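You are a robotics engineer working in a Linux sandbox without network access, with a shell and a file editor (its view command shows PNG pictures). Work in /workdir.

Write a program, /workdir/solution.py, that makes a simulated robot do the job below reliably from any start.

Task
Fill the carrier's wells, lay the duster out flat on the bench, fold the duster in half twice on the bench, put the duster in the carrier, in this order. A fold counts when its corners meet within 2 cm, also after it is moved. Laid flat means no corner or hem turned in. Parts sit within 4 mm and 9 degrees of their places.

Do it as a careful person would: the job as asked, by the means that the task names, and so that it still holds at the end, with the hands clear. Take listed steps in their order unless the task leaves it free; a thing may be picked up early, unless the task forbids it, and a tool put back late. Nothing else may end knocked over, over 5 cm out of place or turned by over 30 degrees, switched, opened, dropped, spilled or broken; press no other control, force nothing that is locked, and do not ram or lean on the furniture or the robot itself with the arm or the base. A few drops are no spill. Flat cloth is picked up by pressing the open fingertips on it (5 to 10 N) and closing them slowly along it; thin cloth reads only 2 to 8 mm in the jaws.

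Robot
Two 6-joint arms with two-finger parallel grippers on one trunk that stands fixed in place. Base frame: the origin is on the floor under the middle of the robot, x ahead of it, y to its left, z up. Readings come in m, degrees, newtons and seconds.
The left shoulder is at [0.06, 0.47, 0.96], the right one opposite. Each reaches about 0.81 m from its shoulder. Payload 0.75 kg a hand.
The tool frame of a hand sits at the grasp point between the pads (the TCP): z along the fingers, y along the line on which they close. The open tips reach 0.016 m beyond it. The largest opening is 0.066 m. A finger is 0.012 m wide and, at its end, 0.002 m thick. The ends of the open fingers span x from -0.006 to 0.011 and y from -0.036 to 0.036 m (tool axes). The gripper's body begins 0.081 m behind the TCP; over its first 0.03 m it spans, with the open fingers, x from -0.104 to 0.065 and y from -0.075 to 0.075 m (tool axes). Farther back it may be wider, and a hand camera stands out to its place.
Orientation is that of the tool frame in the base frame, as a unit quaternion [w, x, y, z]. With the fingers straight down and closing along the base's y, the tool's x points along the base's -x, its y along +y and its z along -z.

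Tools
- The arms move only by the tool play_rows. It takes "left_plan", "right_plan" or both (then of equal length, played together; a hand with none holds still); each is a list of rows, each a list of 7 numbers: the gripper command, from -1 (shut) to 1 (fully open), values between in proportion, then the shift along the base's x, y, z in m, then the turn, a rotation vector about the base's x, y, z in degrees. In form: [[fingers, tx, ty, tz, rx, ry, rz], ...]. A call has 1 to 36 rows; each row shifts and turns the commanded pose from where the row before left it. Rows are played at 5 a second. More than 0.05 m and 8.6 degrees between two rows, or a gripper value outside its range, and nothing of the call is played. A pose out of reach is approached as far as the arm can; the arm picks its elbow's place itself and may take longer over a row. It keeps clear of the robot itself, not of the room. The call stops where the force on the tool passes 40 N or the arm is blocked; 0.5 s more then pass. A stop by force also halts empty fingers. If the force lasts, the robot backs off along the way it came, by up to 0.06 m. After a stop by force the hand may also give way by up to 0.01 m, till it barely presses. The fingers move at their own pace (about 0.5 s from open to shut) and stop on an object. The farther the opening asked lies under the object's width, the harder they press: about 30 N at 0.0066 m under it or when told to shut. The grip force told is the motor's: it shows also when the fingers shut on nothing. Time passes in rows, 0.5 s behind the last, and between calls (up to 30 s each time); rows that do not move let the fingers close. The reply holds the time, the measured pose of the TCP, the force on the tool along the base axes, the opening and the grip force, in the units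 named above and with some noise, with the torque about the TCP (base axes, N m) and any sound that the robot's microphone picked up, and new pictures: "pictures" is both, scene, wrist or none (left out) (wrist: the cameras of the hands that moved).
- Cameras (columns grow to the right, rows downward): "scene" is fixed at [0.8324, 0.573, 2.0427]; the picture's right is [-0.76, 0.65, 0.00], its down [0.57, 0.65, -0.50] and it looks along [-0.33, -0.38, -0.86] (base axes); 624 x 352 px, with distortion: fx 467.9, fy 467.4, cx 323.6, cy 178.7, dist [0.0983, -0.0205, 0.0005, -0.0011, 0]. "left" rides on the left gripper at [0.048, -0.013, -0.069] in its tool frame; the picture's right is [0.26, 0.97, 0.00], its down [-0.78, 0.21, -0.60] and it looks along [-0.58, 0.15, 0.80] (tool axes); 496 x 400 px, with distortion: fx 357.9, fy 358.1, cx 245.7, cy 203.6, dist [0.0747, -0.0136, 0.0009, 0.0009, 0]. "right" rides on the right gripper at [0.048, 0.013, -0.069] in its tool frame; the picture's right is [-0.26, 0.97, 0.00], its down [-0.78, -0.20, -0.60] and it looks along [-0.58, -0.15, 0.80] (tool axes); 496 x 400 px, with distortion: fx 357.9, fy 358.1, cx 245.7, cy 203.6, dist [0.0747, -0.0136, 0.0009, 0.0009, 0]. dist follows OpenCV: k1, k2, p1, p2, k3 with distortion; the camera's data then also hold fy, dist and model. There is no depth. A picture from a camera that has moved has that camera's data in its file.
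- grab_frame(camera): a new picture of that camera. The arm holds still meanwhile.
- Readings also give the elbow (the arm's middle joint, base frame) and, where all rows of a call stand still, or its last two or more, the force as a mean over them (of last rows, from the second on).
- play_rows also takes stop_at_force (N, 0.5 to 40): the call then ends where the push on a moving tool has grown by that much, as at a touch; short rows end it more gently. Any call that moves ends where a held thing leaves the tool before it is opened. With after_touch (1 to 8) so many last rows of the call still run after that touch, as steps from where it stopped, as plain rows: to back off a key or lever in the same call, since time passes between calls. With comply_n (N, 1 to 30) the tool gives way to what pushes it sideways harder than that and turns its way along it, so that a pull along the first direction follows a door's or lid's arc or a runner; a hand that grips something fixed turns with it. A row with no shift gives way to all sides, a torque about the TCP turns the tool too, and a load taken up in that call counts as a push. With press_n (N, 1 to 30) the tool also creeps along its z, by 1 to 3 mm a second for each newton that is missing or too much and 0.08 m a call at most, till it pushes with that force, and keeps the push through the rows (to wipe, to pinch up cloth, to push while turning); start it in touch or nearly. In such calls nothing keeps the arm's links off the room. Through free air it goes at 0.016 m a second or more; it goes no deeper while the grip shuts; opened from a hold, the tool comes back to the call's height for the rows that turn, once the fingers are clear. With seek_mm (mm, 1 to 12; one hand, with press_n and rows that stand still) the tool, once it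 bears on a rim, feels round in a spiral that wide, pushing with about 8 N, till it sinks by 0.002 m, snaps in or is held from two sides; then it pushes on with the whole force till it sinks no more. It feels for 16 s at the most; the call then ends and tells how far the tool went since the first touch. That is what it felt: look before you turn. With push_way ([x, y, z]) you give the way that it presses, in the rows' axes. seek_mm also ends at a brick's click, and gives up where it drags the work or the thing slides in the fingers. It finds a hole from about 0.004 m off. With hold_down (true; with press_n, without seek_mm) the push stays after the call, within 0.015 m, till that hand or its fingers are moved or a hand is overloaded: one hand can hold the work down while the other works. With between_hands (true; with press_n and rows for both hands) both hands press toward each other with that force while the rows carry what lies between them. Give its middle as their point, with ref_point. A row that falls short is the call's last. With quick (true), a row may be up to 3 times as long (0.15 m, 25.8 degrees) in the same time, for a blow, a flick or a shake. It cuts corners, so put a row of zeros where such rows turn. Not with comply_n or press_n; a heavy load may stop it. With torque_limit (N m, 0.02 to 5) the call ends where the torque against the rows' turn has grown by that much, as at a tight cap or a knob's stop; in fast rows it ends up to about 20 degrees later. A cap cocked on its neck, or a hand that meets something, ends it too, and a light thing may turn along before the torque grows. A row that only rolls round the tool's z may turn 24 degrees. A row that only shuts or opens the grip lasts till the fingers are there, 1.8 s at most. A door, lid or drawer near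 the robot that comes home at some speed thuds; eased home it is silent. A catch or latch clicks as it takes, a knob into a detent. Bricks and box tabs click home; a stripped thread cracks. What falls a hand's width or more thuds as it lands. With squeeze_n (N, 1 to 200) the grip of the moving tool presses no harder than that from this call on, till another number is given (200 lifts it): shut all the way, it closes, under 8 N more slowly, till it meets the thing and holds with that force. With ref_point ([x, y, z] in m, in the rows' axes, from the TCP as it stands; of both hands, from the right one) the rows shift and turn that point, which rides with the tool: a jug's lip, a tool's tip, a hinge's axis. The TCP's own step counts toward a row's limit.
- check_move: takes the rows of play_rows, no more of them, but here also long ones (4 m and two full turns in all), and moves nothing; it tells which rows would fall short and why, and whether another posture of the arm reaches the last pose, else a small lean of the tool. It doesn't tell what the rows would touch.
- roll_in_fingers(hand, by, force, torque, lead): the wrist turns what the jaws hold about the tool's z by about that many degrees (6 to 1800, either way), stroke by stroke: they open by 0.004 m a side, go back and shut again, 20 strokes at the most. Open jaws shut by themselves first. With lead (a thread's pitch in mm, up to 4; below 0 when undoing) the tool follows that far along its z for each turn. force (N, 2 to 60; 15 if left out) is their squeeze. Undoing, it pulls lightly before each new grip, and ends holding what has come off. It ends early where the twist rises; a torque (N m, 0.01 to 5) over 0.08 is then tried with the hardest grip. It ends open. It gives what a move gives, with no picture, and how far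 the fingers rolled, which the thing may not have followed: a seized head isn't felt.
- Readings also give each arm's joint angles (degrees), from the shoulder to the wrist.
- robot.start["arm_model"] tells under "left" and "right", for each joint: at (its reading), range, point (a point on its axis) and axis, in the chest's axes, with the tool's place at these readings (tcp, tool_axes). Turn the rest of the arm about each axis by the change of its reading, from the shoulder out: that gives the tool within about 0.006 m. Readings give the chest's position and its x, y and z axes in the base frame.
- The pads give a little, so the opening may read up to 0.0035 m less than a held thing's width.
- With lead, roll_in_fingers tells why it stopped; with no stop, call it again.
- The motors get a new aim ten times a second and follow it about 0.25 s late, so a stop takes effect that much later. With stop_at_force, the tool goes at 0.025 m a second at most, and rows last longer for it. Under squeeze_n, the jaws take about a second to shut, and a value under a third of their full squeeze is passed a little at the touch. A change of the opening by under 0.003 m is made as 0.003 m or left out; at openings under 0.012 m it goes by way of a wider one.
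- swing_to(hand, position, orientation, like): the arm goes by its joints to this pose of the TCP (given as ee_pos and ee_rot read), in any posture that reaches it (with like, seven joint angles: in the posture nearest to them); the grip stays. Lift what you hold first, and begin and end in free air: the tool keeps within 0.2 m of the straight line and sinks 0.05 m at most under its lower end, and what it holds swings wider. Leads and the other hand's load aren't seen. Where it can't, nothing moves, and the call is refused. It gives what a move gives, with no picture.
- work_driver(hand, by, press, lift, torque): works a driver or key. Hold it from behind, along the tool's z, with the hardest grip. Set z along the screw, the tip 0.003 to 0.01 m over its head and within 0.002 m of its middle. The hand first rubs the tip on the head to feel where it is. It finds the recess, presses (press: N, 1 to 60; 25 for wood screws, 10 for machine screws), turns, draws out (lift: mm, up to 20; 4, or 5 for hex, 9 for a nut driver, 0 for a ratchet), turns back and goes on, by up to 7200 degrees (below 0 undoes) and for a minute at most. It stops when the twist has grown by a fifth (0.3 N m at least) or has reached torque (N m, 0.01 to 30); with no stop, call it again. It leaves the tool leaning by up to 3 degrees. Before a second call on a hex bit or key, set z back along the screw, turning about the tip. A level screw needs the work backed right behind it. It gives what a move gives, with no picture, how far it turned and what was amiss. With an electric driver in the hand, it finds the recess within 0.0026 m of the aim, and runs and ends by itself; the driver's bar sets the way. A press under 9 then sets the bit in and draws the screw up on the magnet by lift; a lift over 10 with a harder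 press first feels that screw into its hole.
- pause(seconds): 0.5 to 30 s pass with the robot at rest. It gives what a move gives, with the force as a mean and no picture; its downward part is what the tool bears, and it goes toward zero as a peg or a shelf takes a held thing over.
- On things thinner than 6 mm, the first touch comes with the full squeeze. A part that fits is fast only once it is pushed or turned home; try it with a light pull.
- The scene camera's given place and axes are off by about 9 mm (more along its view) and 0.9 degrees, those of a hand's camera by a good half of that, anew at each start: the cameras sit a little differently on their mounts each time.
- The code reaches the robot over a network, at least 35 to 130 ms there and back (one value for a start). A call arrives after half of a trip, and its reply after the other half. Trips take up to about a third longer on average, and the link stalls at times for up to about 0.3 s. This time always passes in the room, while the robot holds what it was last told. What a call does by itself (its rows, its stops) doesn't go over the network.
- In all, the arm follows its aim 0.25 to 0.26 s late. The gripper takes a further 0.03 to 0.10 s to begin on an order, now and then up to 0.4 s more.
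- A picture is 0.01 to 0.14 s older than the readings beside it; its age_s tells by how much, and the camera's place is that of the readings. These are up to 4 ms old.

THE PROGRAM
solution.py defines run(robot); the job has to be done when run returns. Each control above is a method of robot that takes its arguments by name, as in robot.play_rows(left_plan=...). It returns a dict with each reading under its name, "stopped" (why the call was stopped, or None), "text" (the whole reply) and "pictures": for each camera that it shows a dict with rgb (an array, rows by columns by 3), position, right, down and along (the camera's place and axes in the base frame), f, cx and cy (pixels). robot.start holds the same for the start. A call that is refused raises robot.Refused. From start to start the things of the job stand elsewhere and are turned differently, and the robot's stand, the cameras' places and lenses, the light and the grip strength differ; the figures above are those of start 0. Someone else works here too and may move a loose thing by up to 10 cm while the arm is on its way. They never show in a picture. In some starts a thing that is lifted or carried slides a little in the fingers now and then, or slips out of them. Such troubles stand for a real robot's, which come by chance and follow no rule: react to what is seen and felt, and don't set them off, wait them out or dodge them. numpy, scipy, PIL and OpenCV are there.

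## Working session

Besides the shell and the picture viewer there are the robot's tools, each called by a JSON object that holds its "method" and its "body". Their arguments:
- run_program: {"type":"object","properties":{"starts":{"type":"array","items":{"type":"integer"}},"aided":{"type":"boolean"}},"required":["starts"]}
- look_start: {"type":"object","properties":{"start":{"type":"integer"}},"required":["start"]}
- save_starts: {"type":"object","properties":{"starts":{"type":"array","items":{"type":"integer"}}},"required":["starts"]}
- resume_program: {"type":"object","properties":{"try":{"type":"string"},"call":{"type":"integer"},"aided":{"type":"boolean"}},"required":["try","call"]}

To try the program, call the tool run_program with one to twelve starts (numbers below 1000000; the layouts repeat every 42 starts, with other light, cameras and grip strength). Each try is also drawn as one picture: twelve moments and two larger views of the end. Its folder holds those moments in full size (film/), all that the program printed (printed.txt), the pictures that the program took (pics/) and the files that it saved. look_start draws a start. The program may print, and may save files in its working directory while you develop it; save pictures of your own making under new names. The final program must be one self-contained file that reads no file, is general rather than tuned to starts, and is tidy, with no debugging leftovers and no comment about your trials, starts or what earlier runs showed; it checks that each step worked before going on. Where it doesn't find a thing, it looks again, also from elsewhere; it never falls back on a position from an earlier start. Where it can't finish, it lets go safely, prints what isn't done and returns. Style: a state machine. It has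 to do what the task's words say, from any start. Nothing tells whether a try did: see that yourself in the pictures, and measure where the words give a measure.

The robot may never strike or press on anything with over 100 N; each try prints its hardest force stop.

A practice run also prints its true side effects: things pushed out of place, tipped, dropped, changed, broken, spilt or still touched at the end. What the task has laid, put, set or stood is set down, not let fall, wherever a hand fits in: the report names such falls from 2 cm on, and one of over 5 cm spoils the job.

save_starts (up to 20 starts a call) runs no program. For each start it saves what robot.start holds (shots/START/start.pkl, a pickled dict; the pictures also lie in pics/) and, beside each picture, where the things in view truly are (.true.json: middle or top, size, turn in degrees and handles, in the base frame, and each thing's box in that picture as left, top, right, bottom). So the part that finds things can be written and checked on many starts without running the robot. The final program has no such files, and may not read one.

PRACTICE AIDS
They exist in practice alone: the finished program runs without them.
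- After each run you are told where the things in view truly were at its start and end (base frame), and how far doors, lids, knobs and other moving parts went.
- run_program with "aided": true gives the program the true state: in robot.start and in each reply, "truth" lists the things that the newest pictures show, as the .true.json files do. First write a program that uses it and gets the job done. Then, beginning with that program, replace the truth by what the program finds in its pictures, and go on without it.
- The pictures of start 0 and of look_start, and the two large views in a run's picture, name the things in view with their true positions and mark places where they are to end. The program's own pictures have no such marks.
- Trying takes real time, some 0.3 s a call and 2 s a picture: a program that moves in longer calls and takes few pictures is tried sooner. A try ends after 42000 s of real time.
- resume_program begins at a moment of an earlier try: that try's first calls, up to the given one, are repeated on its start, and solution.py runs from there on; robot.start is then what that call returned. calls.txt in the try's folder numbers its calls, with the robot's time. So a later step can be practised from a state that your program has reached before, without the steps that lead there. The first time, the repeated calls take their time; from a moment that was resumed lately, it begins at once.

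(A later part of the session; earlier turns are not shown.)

View /workdir/dev/v.png

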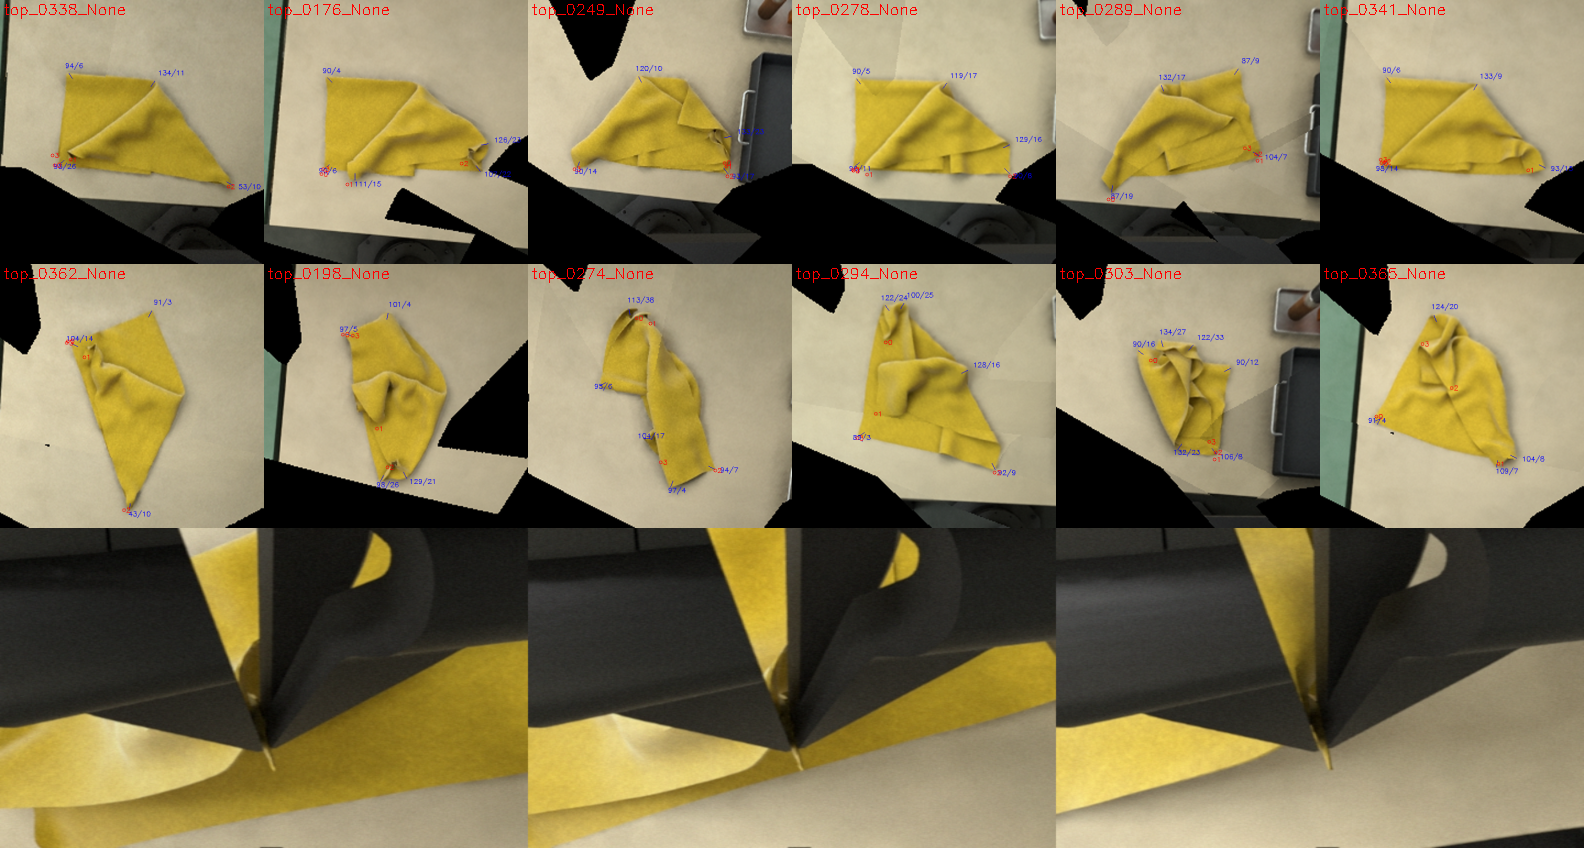

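```bash
cd /workdir/dev; wc -l a_core.py b_sight.py c_parts.py d_setup.py e_cloth.py g_job.py; sed -n 1,420p e_cloth.py
```

```text
   673 a_core.py
   229 b_sight.py
   302 c_parts.py
    76 d_setup.py
   944 e_cloth.py
   280 g_job.py
  2504 total
from c_parts import *


# ---------------------------------------------------------------- seeing the duster

SIDE = 0.335        # of the square duster
STEP = 0.008        # the least change of shade in a millimetre that marks a hem


def yellowness(view):
    """Above zero where the picture shows the duster's colour."""
    red, green, blue = np.moveaxis(blur(view.rgb, 0.7), -1, 0)
    hue = np.minimum(green - 0.62 * red, 1.08 * red - green) / (green + 12)
    strength = (green - blue) / (green + 20)
    pale = view.clear & (strength < 0.27) & (hue > 0) & (green > 90)
    bench = np.percentile(strength[pale], 70) if pale.sum() > 500 else 0.17
    return np.minimum(strength - bench - 0.13, 2 * hue)


def straight(points):
    """The line on the bench (a x + b y + c = 0) that fits these points."""
    dx, dy, x, y = cv2.fitLine(np.float32(points[:, :2] * 1000), cv2.DIST_HUBER, 3, 1e-2, 1e-3).ravel()
    return np.array([-dy, dx, (dy * x - dx * y) / 1000])


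def crossing(first, second):
    x, y, w = np.cross(first, second)
    return np.array([x / (w or 1e-9), y / (w or 1e-9), BENCH])


Tip = collections.namedtuple("Tip", "point inward angle index")


class Outline:
    """The duster from straight above, pieced together from views."""

    def __init__(self, middle, half, step=0.002, height=BENCH + 0.003):
        self.grid, self.height = Grid(middle[:2] - half, middle[:2] + half, step), height
        self.colour = np.full(self.grid.shape, -0.2, np.float32)
        self.shade, self.creases = np.zeros((2, *self.grid.shape), np.float32)
        self.known = np.zeros(self.grid.shape, bool)
        self.mask = self.known.copy()
        self.field = np.full(self.grid.shape, -1.0)
        self.rim = np.zeros((0, 3))

    def add(self, view):
        colour, seen = self.grid.unwarp(view, yellowness(view), self.height)
        shade = self.grid.unwarp(view, np.log(blur(view.rgb[..., 0], 1.5) + 10), self.height)[0]
        fresh = seen & ~self.known
        self.colour[fresh], self.shade[fresh], self.known = colour[fresh], shade[fresh], self.known | seen
        self.creases[fresh] = np.hypot(*np.gradient(shade, self.grid.step))[fresh]
        patches, count = ndimage.label(ndimage.binary_opening(self.colour > 0))
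        if count:
            disc = cv2.getStructuringElement(cv2.MORPH_ELLIPSE, (int(0.018 / self.grid.step) | 1,) * 2)
            largest = np.uint8(patches == np.bincount(patches.ravel())[1:].argmax() + 1)
            self.mask = ndimage.binary_fill_holes(cv2.morphologyEx(largest, cv2.MORPH_CLOSE, disc))
            self.field = ndimage.distance_transform_edt(self.mask) - ndimage.distance_transform_edt(~self.mask)
            contour = max(cv2.findContours(np.uint8(self.mask), cv2.RETR_EXTERNAL, cv2.CHAIN_APPROX_NONE)[0], key=len)
            self.rim = np.c_[self.grid.place(contour[:, 0, ::-1]), np.full(len(contour), BENCH)]
        return self

    @property
    def area(self):
        return self.mask.sum() * self.grid.step ** 2

    @property
    def middle(self):
        return at_height(self.grid.place(np.argwhere(self.mask).mean(0)), BENCH)

    @property
    def rumpled(self):
        """The area that is sharply creased, away from the hems."""
        return ((self.creases > 25) & (self.field * self.grid.step > 0.022)).sum() * self.grid.step ** 2

    def read(self, raster, points):
        return sample(raster, self.grid.cells(np.atleast_2d(points))[..., ::-1])

    def depth(self, points):
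        """How far inside the outline these points lie."""
        return self.read(self.field, points) * self.grid.step

    def unseen(self):
        """The middle of the longest stretch where the duster runs out of the views, or None."""
        edges, count = ndimage.label(self.mask & ndimage.binary_dilation(~self.known, iterations=2), np.ones((3, 3)))
        if not count:
            return None
        cells = np.argwhere(edges == np.bincount(edges.ravel())[1:].argmax() + 1)
        return at_height(self.grid.place(cells.mean(0)), BENCH)

    def tips(self, reach=0.03):
        """The corners of the outline."""
        if len(self.rim) * self.grid.step < 4 * reach:
            return []
        along = np.r_[0, np.cumsum(length(np.diff(self.rim, axis=0, append=self.rim[:1])))]

        def at(distances):
            return np.stack([np.interp(distances, along[:-1], c, period=along[-1]) for c in self.rim.T], -1)
        back, ahead = unit(at(along[:-1] - reach) - self.rim), unit(at(along[:-1] + reach) - self.rim)
        angles = np.degrees(np.arccos(np.clip((back * ahead).sum(1), -1, 1)))
        inward = unit(back + ahead)
        window = int(1.5 * reach / self.grid.step) | 1
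        hidden = self.read(np.float32(ndimage.binary_dilation(~self.known, iterations=2, border_value=1)), self.rim)
        hidden = ndimage.maximum_filter1d(hidden, window, mode="wrap") > 0
        angles[hidden | (self.depth(self.rim + inward * reach / 3) < 0)] = 180
        angles += np.linspace(0, 1e-3, len(angles))     # breaks ties
        sharpest = ndimage.minimum_filter1d(angles, window, mode="wrap")
        return [Tip(self.rim[i], inward[i], angles[i], i) for i in np.flatnonzero((angles == sharpest) & (angles < 135))]

    def sharpened(self, tip):
        """The tip where its two flanks meet, if they are straight enough for that."""
        for first, last in ((0.014, 0.07), (0.007, 0.04)):
            offsets = np.arange(first / self.grid.step, last / self.grid.step).astype(int)
            flanks = [self.rim[(tip.index + side * offsets) % len(self.rim)] for side in (1, -1)]
            lines = [straight(flank) for flank in flanks]
            point, bent = crossing(*lines), max((flank[:, :2] @ line[:2]).std() for flank, line in zip(flanks, lines))
            if length(point - tip.point) < 0.85 * first and bent < 0.0012:
                back, ahead = (unit(flank.mean(0) - point) for flank in flanks)
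                return Tip(point, unit(back + ahead), np.degrees(np.arccos(back @ ahead)), tip.index)
        return tip

    def roughness(self, tip):
        """How creased the cloth looks behind a tip."""
        points = np.array([tip.point + distance * way(bearing(tip.inward) + angle)
                           for distance in np.arange(0.012, 0.06, 0.003) for angle in range(-40, 41, 5)])
        points = points[self.depth(points) > 0.007]
        return self.read(self.creases, points).mean() if len(points) else np.inf

    def bulge(self, first, second):
        """How far the outline between two tips strays from the straight line."""
        rim = np.roll(self.rim, -first.index, 0) - first.point
        offsets, split = abs(rim @ np.cross(UP, unit(second.point - first.point))), second.index - first.index
        return min(offsets[:split].max(), offsets[split:].max())

    def near_tips(self):
        """The tips nearest the robot: on the right, on the left."""
        return [min(self.tips(), key=lambda tip: tip.point @ way(side)) for side in (45, -45)]

    def near_hem_free(self):
        """Whether a whole hem lies nearest the robot, with the rest of the duster opened out behind it."""
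        if self.area < 0.4 * SIDE ** 2 or len(self.tips()) < 2:
            return False
        right, left = self.near_tips()
        across = left.point - right.point
        behind = ((self.rim - right.point) @ np.cross(unit(across), UP)).max()
        print('   NEARHEM', right.angle.round(), left.angle.round(), length(across).round(3), behind.round(3), self.bulge(right, left))  # DEV
        return abs(length(across) - SIDE + 0.01) < 0.02 and max(right.angle, left.angle) < 112 and behind > 0.62 * SIDE \
            and self.bulge(right, left) < 0.025

    def offset(self, point, inward, half=0.008):
        """How far inward of a point the duster begins, along a short stretch of its edge; NaN if that is not seen."""
        offsets, found = np.arange(-0.05, 0.05, 0.0005), []
        for aside in np.arange(-half, half, 0.002):
            line = point + aside * np.cross(UP, inward) + offsets[:, None] * inward
            entry = (self.depth(line) > 0).argmax()
            if entry >= 6 and self.read(np.float32(self.known), line[entry - 6]) > 0.99:
                found.append(offsets[entry])
        return np.median(found) if len(found) > 2 else np.nan

    def top_hem(self, point, inward, half=0.012):
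        """How far inward of a point the innermost hem runs. It shows as a sharp step in the shade."""
        offsets = np.arange(-0.015, 0.05, 0.001)
        fan = point + np.arange(-half, half, 0.001)[:, None, None] * np.cross(UP, inward) + offsets[:, None] * inward
        entries = (self.depth(fan) > 0).argmax(1)[:, None]
        shade = np.take_along_axis(self.read(self.shade, fan), np.clip(np.arange(len(offsets)), entries + 3, len(offsets) - 1), 1)
        sharp, smooth = (abs(ndimage.gaussian_filter(shade, (3, width), (0, 1))) for width in (0.7, 3))
        return np.median(np.where(sharp - smooth > STEP, offsets - 0.001, offsets[entries]).max(1))

    def spread(self, corner, first, second, buried):
        """How far apart the corners of the layers lie, where sides of these directions meet. buried: those seen before."""
        top = corner + self.top_hem(corner + 0.033 * first, second) * second + self.top_hem(corner + 0.033 * second, first) * first
        blunt = self.top_hem(top, unit(first + second), 0.005) - 0.0025
        top = top + unit(first + second) * (blunt if 0.002 < blunt < 0.016 else 0)      # its tip may be tucked under
        rim = np.vstack([top, self.rim[length(self.rim - corner) < 0.05]])
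        points = rim[[0, (rim @ (first + 0.4 * second)).argmin(), (rim @ (second + 0.4 * first)).argmin()]]
        points = np.vstack([points, *(point for point in buried if length(point - corner) < 0.06)])
        print('   POINTS', *(points[:, :2] * 1e3).round().astype(int))  # DEV
        return length(points[:, None] - points).max()

    def corners(self):
        """Where the four sides, taken as straight, meet: near right, far right, far left, near left."""
        corners = np.c_[cv2.boxPoints(cv2.minAreaRect(np.float32(self.rim[:, :2]))), np.full(4, BENCH)]
        corners = corners[np.argsort([bearing(corner - corners.mean(0)) for corner in corners])]
        corners = np.roll(corners, -np.argmax(unit(np.roll(corners, -1, 0) - corners)[:, 0]), 0)
        lines = []
        for first, second in zip(corners, np.roll(corners, -1, 0)):
            inward = np.cross(UP, unit(second - first))
            fan = np.linspace(first, second, 30)[4:-4, None] + np.arange(-0.005, 0.1, 0.0005)[:, None] * inward
            lines.append(straight(fan[np.arange(len(fan)), (self.depth(fan) > 0).argmax(1)]))
        return np.array([crossing(lines[i - 1], lines[i]) for i in range(4)])

    def folds(self, allowance=0.0):
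        """0, 1 or 2 where this is the outline of the duster flat, or neatly folded so often; else None."""
        if self.area < SIDE ** 2 / 5:
            return None
        corners = self.corners()
        sides = length(corners - np.roll(corners, -1, 0))
        strays = self.depth(np.linspace(corners, np.roll(corners, -1, 0), 40)[2:-2])
        print('   SHAPE area %.4f sides' % self.area, (sides * 1e3).round(), 'corners', (self.depth(corners) * 1e3).round(), 'strays', (strays.min(0) * 1e3).round(), (strays.max(0) * 1e3).round(), 'at', corners[0, :2])  # DEV
        if self.depth(corners).min() < -0.012 - allowance or abs(strays).max() > 0.011 + allowance:
            return None
        for folds, shares, most in ((0, (1, 1), 0.012), (1, (0.5, 1), 0.009), (2, (0.5, 0.5), 0.009)):
            excess = sides - SIDE * np.tile(shares, 2)
            if excess.min() > -0.014 - allowance / 2 and excess.max() < most + allowance / 2:
                return None if folds == 2 and self.rumpled > 4e-4 else folds
        return None


def overhead(arm, point, distance, yaw=0.0):
    """A pose that shows a point from as steeply above as the arm can reach."""
    toward, best = arm.toward(point), None
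    for spot, lean in itertools.product((-0.15, -0.3), range(-25, 45, 5)):
        tool = arm.aiming(hand(toward + yaw, lean, toward), point, distance, (0.0, spot))
        steepness = unit(apply(tool, arm.mount[:3, 3]) - point)[2] + 0.1 * spot
        if (best is None or steepness > best[0]) and tool[2, 3] > BENCH + 0.09 and arm.stretch(tool) < 0.95 \
                and arm.reaches(tool):
            best = steepness, tool
    return viewpoint(arm, point, distance) if best is None else best[1]


def onlooker(rig, point):
    """The arm that is to look at a point. The other one gets out of its way."""
    arm = rig.left if point[1] > -0.08 else rig.right
    park(rig, rig.other(arm))
    return arm


def survey(rig, expected):
    """Look until the whole outline of the duster has been seen. Returns None if it is not there."""
    arm, outline, aim = onlooker(rig, expected), Outline(expected, 0.55), expected
    for sway in (0, 0, 0, 15, -15, 0):
        rig.move({arm: [clear_of_bench(arm), overhead(arm, aim, 0.46, sway)]}, speed=0.3, grips={arm: 1})
        outline.add(rig.look(arm))
        if outline.area < 0.002:
            return None
        edge = outline.unseen()
        if edge is None:
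            break
        aim = edge + 0.04 * unit(edge - outline.middle)
    return outline


def close_look(rig, arm, point):
    """The outline round a point, from just above it."""
    rig.move({arm: [clear_of_bench(arm), overhead(arm, point, 0.24)]}, speed=0.25, grips={arm: 1})
    return Outline(point, 0.09, 0.001).add(rig.look(arm))


def corner_spread(rig, corners, index, buried):
    """From close by: how far apart the layers lie at one corner of the folded duster."""
    corner, arm = corners[index], onlooker(rig, corners.mean(0))
    first, second = unit(corners[[index - 1, index - 3]] - corner)
    outline = close_look(rig, arm, corner + 0.02 * (first + second))
    spread = outline.spread(corner, first, second, buried)
    draw(rig, outline, 'spread', [corner, *buried]); print('   SPREAD %d %.0f' % (index, 1e3 * spread))  # DEV
    return spread


def find_duster(rig, carrier, expected):
    """The duster's outline: looked for where it is expected, then from the scene camera, then along the bench."""
    outline = None if expected is None else survey(rig, expected)
    if outline is None:
        park(rig, *rig.arms)
        rough = Outline(carrier[:3, 3], 0.9, 0.004).add(rig.look_scene())
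        spots = [rough.middle] if rough.area > 0.005 else []
        for spot in spots + list(apply(carrier, [(0.05, 0.4, 0), (0.05, 0.1, 0), (0.3, 0.4, 0), (0.05, 0.65, 0)])):
            outline = outline or survey(rig, spot)
    if outline is None:
        raise Setback("the duster is not found")
    return outline


# ---------------------------------------------------------------- taking hold of the duster

DOWN = [0, 0, -1]
GAPE = 0.036        # the opening for letting go
LIP = 0.008         # between a hem and the fingertip that stands on the bench beside it
MARGIN = 0.008      # between a corner's hold and the hem that it carries
END_HOLD = 0.068    # between the hold on the once folded duster's end and its hems
SCOOP = 0.028       # how far a finger goes under the folded duster's crease
NEAREST = 0.252     # the least x at which a hand on the bench keeps clear of the robot's stand
HELD = 0.0008       # least opening of fingers that hold cloth
DOUBLED = 0.00205   # the same for two layers
SINK = 0.003

# A way to pinch: the opening, how closely the hand follows the inner finger, by how many degrees it tilts onto the
# outer finger, and the width above which the fingers are stuck on a fold whose inner layers are loose.
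Pinch = collections.namedtuple("Pinch", "opening follow tilt most", defaults=(0.0, 0.0, OPENING))
ONE_PLY, TWO_PLY = Pinch(0.036, 0.7, 3.2), Pinch(0.05, 1.0, 2.9, 0.007)

# Where a hold was taken, the bearings (from the hand's yaw) of the hem that it carries and of the way out of the
# cloth, and how much of that hem's length it takes up.
Hold = collections.namedtuple("Hold", "tool hem outward inset", defaults=(0.0, 90.0, 0.034))


def edge_hold(tool, inward):
    return Hold(tool, outward=bearing(-inward) - bearing(tool[:3, 1]) + 90)


def yaw_of(arm):
    """The hand's yaw, were it stood upright."""
    axis = np.cross(arm.tool[:3, 2], -UP)
    return bearing(turn(unit(axis) * np.arccos(-arm.tool[2, 2])) @ arm.tool[:3, 1]) - 90


def easiest(arm, tools, suits=lambda tool: True, easy=0.93):
    """The first pose well within reach, else the least stretched one within reach at all, else None."""
    for tool in sorted(tools, key=lambda tool: max(arm.stretch(tool), easy)):
        if arm.stretch(tool) < 0.965 and suits(tool) and arm.reaches(tool):
            return tool
    return None


def has_room(tool, opening, solids):
    """Whether a hand with its fingertips near the bench keeps clear of the robot's stand and of the solids."""
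    points = apply(tool, hand_points(opening))
    points[:, 2] = np.maximum(points[:, 2], BENCH + 0.005)
    return min(tool[0, 3], backed(tool, 0.12)[0, 3]) > NEAREST and clearance(points, solids) > 0.003


def aloft(arm, point, rotation, easy=0.93):
    """A pose with the fingertips at a point, leaning out of a rotation as far as the reach needs, or None."""
    most = 43 + 400 * np.clip(point[2] - BENCH - 0.02, 0, 0.1)
    tools = [holding(tilted(rotation, way(arm.toward(point)), lean), point) for lean in (*np.arange(0, most, 2.5), -10, -20, -30)]
    return easiest(arm, tools, lambda tool: tool[2, 2] < -np.cos(np.radians(most)), easy)


def tilted(rotation, toward, degrees):
    """The rotation with the fingertips pointing that much farther along a level direction."""
    return turn(np.cross(toward, UP) * np.radians(degrees)) @ rotation


def raised(arm, height):
    tool = aloft(arm, arm.tip + UP * height, arm.tool[:3, :3])
    return backed(arm.tool, height) if tool is None else tool


def clear_of_bench(arm, height=0.12):
    if arm.tip[2] > BENCH + height:
        return arm.tool
    tool = aloft(arm, at_height(arm.tip, BENCH + height), hand(yaw_of(arm)))
    return backed(arm.tool, height) if tool is None else tool


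def hand_solid(tool, margin):
    """The gripper's body as an obstacle for the other hand."""
    return tool @ pose(position=(-0.02, 0, -0.25)), np.array([0.085, 0.075, 0.11]), margin


def over_hem(arm, point, inward, solids, style, freedom=20):
    """A pose with one fingertip on the cloth and the other on the bench beside the hem, or None."""
    toward, tools = arm.toward(point), []
    for change, lean in itertools.product(sorted(range(-freedom, freedom + 1, 10), key=abs), (*range(0, 46, 5), -15)):
        closing = way(bearing(inward) + change)
        rotation = tilted(hand(toward + wrap(bearing(closing) + 90 - toward, 180), lean), closing, style.tilt)
        tools.append(holding(rotation, point + (style.opening / 2 - LIP) * closing))
    return easiest(arm, tools, lambda tool: has_room(tool, style.opening, solids)
                   and arm.reaches(pinching(tool, inward, style, 0.01)))


def pinching(tool, inward, style, width):
    """The pose of a hand that began its pinch at this one, when its fingers have come to that width."""
    closing = np.sign(tool[:3, 1] @ inward) * unit(at_height(tool[:3, 1], 0))
    return shifted(tool, style.follow * (style.opening - width) / 2 * closing)


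def scooping(point, inward, tilt, width):
    """The pose of a hand that tilts onto its outer finger, with that finger's tip at a point."""
    return holding(hand(bearing(inward) - 90, tilt, bearing(inward)), point, TIP - (0, width / 2, 0))


def sawing(arm, point, inward, solids):
    """Poses that work a fingertip under the crease at a point, or None. It saws along the crease so as to drag no cloth in."""
    sways = 0.012 * np.r_[0, np.tile([1, 0, -1, 0], 5)]
    points = point + np.outer(np.linspace(-0.02, SCOOP, len(sways)), inward) + np.outer(sways, np.cross(inward, UP))
    for change, first in itertools.product((0, -8, 8, -16), (36, 39, 42, 45, 33)):
        tools = [scooping(at, way(bearing(inward) + change), tilt, OPENING) for at, tilt in zip(points, np.linspace(first, first + 8, len(points)))]
        if has_room(tools[0], OPENING, solids) and arm.reaches(tools[0]) and easiest(arm, tools[-1:]) is not None:
            return tools
    return None


def over_corner(arm, tip, other, solids):
    """A pose for pinching a tip, its way into the cloth, and the way of the hem that runs toward another point.

    The fingers close along that hem if the arm can reach so, else across it."""
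    side = np.sign(np.cross(tip.inward, other - tip.point)[2]) or 1.0
    along = way(bearing(tip.inward) + side * min(tip.angle, 100) / 2)
    across = side * np.cross(along, UP)
    tool = over_hem(arm, tip.point + MARGIN * across, along, solids, ONE_PLY)
    if tool is not None:
        return tool, along, along
    return over_hem(arm, tip.point + 0.018 * along, across, solids, ONE_PLY, 30), across, along


def lane(carrier, *least):
    """A frame for the work between the carrier and the bench's left end; the duster's near right corner is to lie at its origin."""
    frame = holding(spin(min(bearing(carrier[:3, 0]), 0.0)), apply(carrier, (0.215, 0.228, 0)), np.array([SIDE, 0, 0]))
    least = np.minimum(least, (np.inf, apply(carrier, (-0.1, 0.345, 0))[1]))
    return shifted(frame, frame[:3, :2] @ np.maximum(least - frame[:2, 3], 0))


class ClothHands:
    """What the hands can do with the duster. Each step raises a Setback where it fails."""

    def __init__(self, rig):
        self.rig, self.left, self.right = rig, rig.left, rig.right
        self.holds = {}
        self.carrier, self.solids = None, []

    def press_on(self, arm, tool, opening, force):
        """Bring the fingertips down to a pose and press them on what lies there."""
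        if tool is None:
            raise Setback("a place on the duster is out of reach")
        rig = self.rig
        rig.move({arm: [shifted(tool, UP * 0.08), shifted(tool, UP * 0.045)]}, grips={arm: order(opening)}, squeeze_n=200)
        rig.move({arm: shifted(tool, UP * 0.025)}, speed=0.08)
        rig.move({arm: shifted(tool, UP * 0.009)}, speed=0.06)
        if length(gap(arm.tool, shifted(tool, UP * 0.009))[3:]) > 0.012:
            raise Setback("the hand did not get to the duster")
        rig.play({arm: [None] * 6}, press_n=force, push_way=DOWN)
```

```bash
cd /workdir/dev; cat g_job.py
```

```text
from e_cloth import *


# ---------------------------------------------------------------- the state machine

class Job:
    """Each state is a method that does one step, checks it and returns the next state."""

    patience = 6000     # seconds

    def __init__(self, robot):
        self.rig = Rig(robot)
        self.calibration = Calibration(self.rig)
        self.parts = make_parts()
        self.waiting = list(self.parts)
        self.held = self.goals = None       # the carried part in the tool frame, and where it may go
        self.outline = self.expected = None     # the duster as last seen, and where to look for it next
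        self.folds = None       # as last seen, since it lay flat; None: it has to be laid out
        self.layings = 0        # moves to lay it out; each leaves its corners a little rounder
        self.buried = []        # just after the second fold: the corners under it
        self.peelings = 0       # tries in a row to undo a bad fold
        self.hands = ClothHands(self.rig)
        self.opener = Opener(self.hands)
        self.setbacks = collections.Counter()       # of each state, in a row
        self.calibrated = self.parts_seen = self.stowed = self.stuck = False

    @property
    def carrier(self):
        return self.calibration.carrier

    def run(self, state):
        while state is not None:
            try:
                done, state = state, state()
                self.setbacks[done] = 0
            except (Setback, self.rig.robot.Refused) as setback:
                print(f"{state.__name__}: {setback}")
                self.setbacks[state] += 1
                self.stuck = self.stuck or self.setbacks[state] > 7
                state = {self.recover: self.open_hands, self.open_hands: None, self.finish: None}.get(state, self.recover)
            if state == self.resume and (self.stuck or self.rig.reply["time"] > self.patience):
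                state = self.finish
        self.report()

    def resume(self):
        """With empty hands: on to the first step that is not done."""
        if not self.calibrated:
            return self.get_ready
        if self.waiting:
            return self.take_part if self.parts_seen else self.find_parts
        return self.inspect_duster

    def recover(self):
        """After a setback: set down what is held."""
        self.parts_seen = False
        if self.hands.holds:
            self.hands.put_down()
        else:
            let_go(self.rig)
        return self.open_hands

    def open_hands(self):
        rig = self.rig
        for arm in rig.arms:
            if arm.width < GAPE - 0.01:
                rig.set_grip(arm, GAPE)
            if self.waiting:
                rise(rig, arm)
            else:
                rig.move({arm: clear_of_bench(arm)}, speed=0.1)
        self.hands.holds.clear()
        return self.resume

    def finish(self):
        park(self.rig, *self.rig.arms)

    def report(self):
        undone = [f"the {part.name} is not in its well" for part in self.waiting]
        if self.folds != 2:
            undone.append("the duster is not laid flat and folded twice" if self.folds is None else "the duster is not folded twice")
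        if not self.stowed:
            undone.append("the duster is not in the carrier")
        print("Not done: " + "; ".join(undone) + "." if undone else "Done.")

    def get_ready(self):
        rig = self.rig
        park(rig, rig.left, rig.right)
        guess = guess_carrier(rig)
        for arm, angles in ((rig.right, RIGHT_ANGLES), (rig.left, LEFT_ANGLES)):
            calibrate_fingers(rig, self.calibration, arm)
            calibrate_arm(rig, self.calibration, arm, guess, angles)
            park(rig, arm)
        self.calibrated = True
        return self.resume

    # -------- the wells

    def solids(self, part, margin=0.0):
        return carrier_solids(self.carrier) + [solid(other, margin if other in self.waiting else margin / 2)
                                               for other in self.parts if other is not part and other.frame is not None]

    def look_at_wells(self, spot, distance, yaw=0.0):
        view, maps = look_down(self.rig, self.rig.right, spot, distance, yaw - 0.7 * self.rig.right.toward(spot))
        follow_carrier(self.calibration, view)
        for part in set(self.parts) - set(self.waiting):
            part.frame = well_frame(self.carrier, part.name)
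        return view, maps

    def find_parts(self):
        """Look over the bench round the carrier until every loose part has been seen."""
        scores = dict.fromkeys(self.waiting, SURE)
        spots = [part.middle for part in self.waiting[:1] if part.frame is not None] + list(apply(self.carrier, [
            (0.2, 0.11, 0.03), (0.2, 0.0, 0.03), (0.2, -0.11, 0.03), (0.04, 0.07, 0), (0.02, -0.11, 0), (0.2, 0.22, 0),
            (0.3, 0.1, 0), (0.3, -0.1, 0), (0.2, -0.24, 0), (0.0, -0.25, 0), (-0.06, 0.07, 0), (0.02, 0.26, 0)]))
        for number, spot in enumerate(spots):
            view, maps = look_down(self.rig, self.rig.right, spot, 0.34, -0.7 * self.rig.right.toward(spot))
            for part in self.waiting:
                if scores[part] < 0.68:
                    scores[part] = part.find(view, maps, scores[part], part.handled or number > 2)
            if min(scores.values()) > (0.55 if number < 5 else SURE):
                break
        for part in self.waiting:
            if scores[part] == SURE:
                part.frame = None
        self.waiting.sort(key=lambda part: part.frame is None)
        self.parts_seen = True
        return self.take_part

    def take_part(self):
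        rig, arm, part = self.rig, self.rig.right, self.waiting[0]
        if part.frame is None:
            raise Setback(f"the {part.name} is not found")
        if part.handled:
            self.look_at_wells(apply(self.carrier, WELLS_MIDDLE), 0.3)
        view, maps = look_down(rig, arm, part.middle, 0.21, -0.5 * arm.toward(part.middle))
        score = part.find(view, maps, SURE)
        if score == SURE:
            raise Setback(f"the {part.name} is no longer where it was seen")
        well, part.handled = well_frame(self.carrier, part.name), True
        if length(apply(part.frame, UP * part.height) - apply(well, UP * part.height)) < 0.008:
            return self.check_part
        print(part.name, 'score %.2f' % score, part.frame[:3, 3], part.frame[:3, 2], part.fallen)  # DEV
        hold, self.goals = plan_move(arm, part, self.carrier, self.solids(part, 0.003))
        if hold is None:
            self.waiting.append(self.waiting.pop(0))
            raise Setback(f"there is no room to take the {part.name}")
        grasp(rig, arm, part, hold)
        self.held = in_fingers(rig, arm, part, inverse(hold))
        return self.place_part

    def place_part(self):
        """Stand the part in its well or, where the grip does not allow that, in the compartment to take it anew."""
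        rig, arm, part = self.rig, self.rig.right, self.waiting[0]
        aside = apply(self.carrier, COMPARTMENT)
        for goals in (self.goals, standing_aside(self.carrier, True), [part.frame]):
            _, goal = cheapest(arm, part, goals, inverse(self.held), SPARE / 2, self.solids(part))
            way_ = None if goal is None else plan_carry(arm, part, self.held, goal @ inverse(self.held), self.solids(part, 0.012), aside)
            if way_ is not None:
                for leg in (way_[0], way_[1:], shifted(goal @ inverse(self.held), UP * 0.038)):
                    rig.move({arm: leg}, speed=0.1)
                    still_held(arm, part)
                self.held = in_fingers(rig, arm, part, self.held)
                if set_down(rig, arm, part, self.held, goal):
                    part.frame, part.fallen = goal, bool(goal[2, 2] < 0.5)
                    return self.check_part if length(gap(goal, well_frame(self.carrier, part.name))[3:]) < 0.005 else self.resume
        raise Setback(f"the {part.name} cannot be set down")

    def check_part(self):
        part = self.waiting[0]
        spot = 0.6 * part.middle + 0.4 * apply(self.carrier, WELLS_MIDDLE)
        for yaw in (0, 30):
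            view, maps = self.look_at_wells(spot, 0.26, yaw)
            if seated(part, view, maps, well_frame(self.carrier, part.name)):
                self.waiting.pop(0)
                return self.resume
        raise Setback(f"the {part.name} is not seen in its well")

    # -------- the duster

    def neat_folds(self):
        """How often the duster is seen to be neatly folded; None if it is not, nor lies flat within reach."""
        outline = self.outline
        folds = outline.folds({0: 0.004, 1: 0.005, 2: 0.012}.get(self.folds, min(0.0008 * self.layings, 0.007)))
        if folds == 0 and self.hands.overhang(outline.rim).max() > 0:
            return None
        for index, most in {1: ((0, 0.031), (3, 0.031)), 2: ((3, 0.017), (2, 0.022))}.get(folds, ()):
            if corner_spread(self.rig, outline.corners(), index, self.buried) > most:
                return None
        return folds

    def inspect_duster(self):
        """See how the duster lies, and go on with the step that it is ready for."""
        self.hands.carrier, self.hands.solids = self.carrier, self.solids(None)
        self.outline = find_duster(self.rig, self.carrier, self.expected)
        self.expected, folds = self.outline.middle, self.neat_folds()
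        draw(self.rig, self.outline, str(folds))  # DEV
        self.buried = []
        self.stowed = abs(apply(inverse(self.carrier), self.outline.rim) - COMPARTMENT)[:, :2].max() < 0.115
        step = self.duster_step(folds)
        if step != self.open_duster and self.setbacks[step] > 4:
            self.setbacks[step], step = 0, self.unfold_duster
        checkpoint(self, step)  # DEV
        return step

    def duster_step(self, folds):
        if folds is not None and folds <= (0 if self.folds is None else self.folds + 1):
            self.folds = folds
            return (self.fold_first, self.fold_second, self.check_wells if self.stowed else self.stow_duster)[folds]
        if self.folds is None:
            return self.open_duster
        return self.fold_first if self.peelings and self.outline.near_hem_free() else self.unfold_duster

    def unfold_duster(self):
        """Undo the last fold, which came out badly. Where that is not possible, the duster has to be laid out anew."""
        area, tools = self.outline.area / SIDE ** 2, None
        if 0.2 < area < 0.32 and self.peelings == 0:        # folded twice: the top corner goes back to the right
            tools = self.hands.peeling(self.outline, (0.05, -0.035), (0.05, -0.305))
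        elif 0.32 < area < 0.47 and self.peelings == 1:     # after that: the lower left corner is laid bare
            tools = self.hands.peeling(self.outline, (0.055, -0.032), (0.275, -0.04))
        elif 0.47 < area < 0.6 and self.peelings < 2:       # folded once
            tools = self.hands.peeling(self.outline, (0.05, -SIDE / 2), (0.27, -SIDE / 2))
        if tools is None:
            self.folds, self.peelings = None, 0
            self.opener.begin(folded=area < 0.4)
            return self.open_duster
        self.folds, self.peelings = 0, self.peelings + 1
        self.hands.peel(tools)
        self.expected = (self.expected + at_height(tools[-1][:3, 3], BENCH)) / 2
        return self.resume

    def open_duster(self):
        self.layings += 1
        self.opener.step(self.outline)
        self.expected = apply(lane(self.carrier, 0.275, -0.01), (0.15, 0.15, 0))
        return self.resume

    def fold_first(self):
        self.peelings = 0
        self.hands.take_hem(*self.outline.near_tips())
        self.hands.fold_square()
        self.expected = at_height((self.rig.left.tip + self.rig.right.tip) / 2, BENCH) + (SIDE / 4, 0, 0)
        return self.resume

    def fold_second(self):
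        corners, self.peelings = self.outline.corners(), 0
        if not self.hands.strip_at_hand(corners):
            self.hands.shift_strip(corners)
        else:
            self.buried = self.hands.fold_strip(corners)
            self.expected = (self.expected + corners[2:].mean(0)) / 2
        return self.resume

    def stow_duster(self):
        corners, place, behind = self.outline.corners(), self.hands.loading_place(), self.carrier[:3, 1]
        middle = apply(self.carrier, COMPARTMENT)
        if length(self.outline.middle - middle) < 0.1:
            self.hands.shift_packet(self.rig.right, corners + UP * FLOOR, middle - SIDE / 4 * behind)
        elif not self.hands.crease_at_hand(corners):
            self.hands.shift_packet(self.rig.left, corners, place)
            self.expected = place + SIDE / 4 * behind
        else:
            self.hands.stow_packet(corners)
            self.expected = middle
        return self.resume

    def check_wells(self):
        """At the end: see that every part still stands in its well."""
        missed = self.parts
        for yaw in (0, 30, -30):
            view, maps = self.look_at_wells(apply(self.carrier, WELLS_MIDDLE), 0.28, yaw)
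            missed = [part for part in missed if not seated(part, view, maps, well_frame(self.carrier, part.name))]
            if not missed:
                return self.finish
        self.waiting = missed
        raise Setback(f"the {missed[0].name} is no longer seen in its well")


def run(robot):
    job = Job(robot)
    job.run(job.resume)
```

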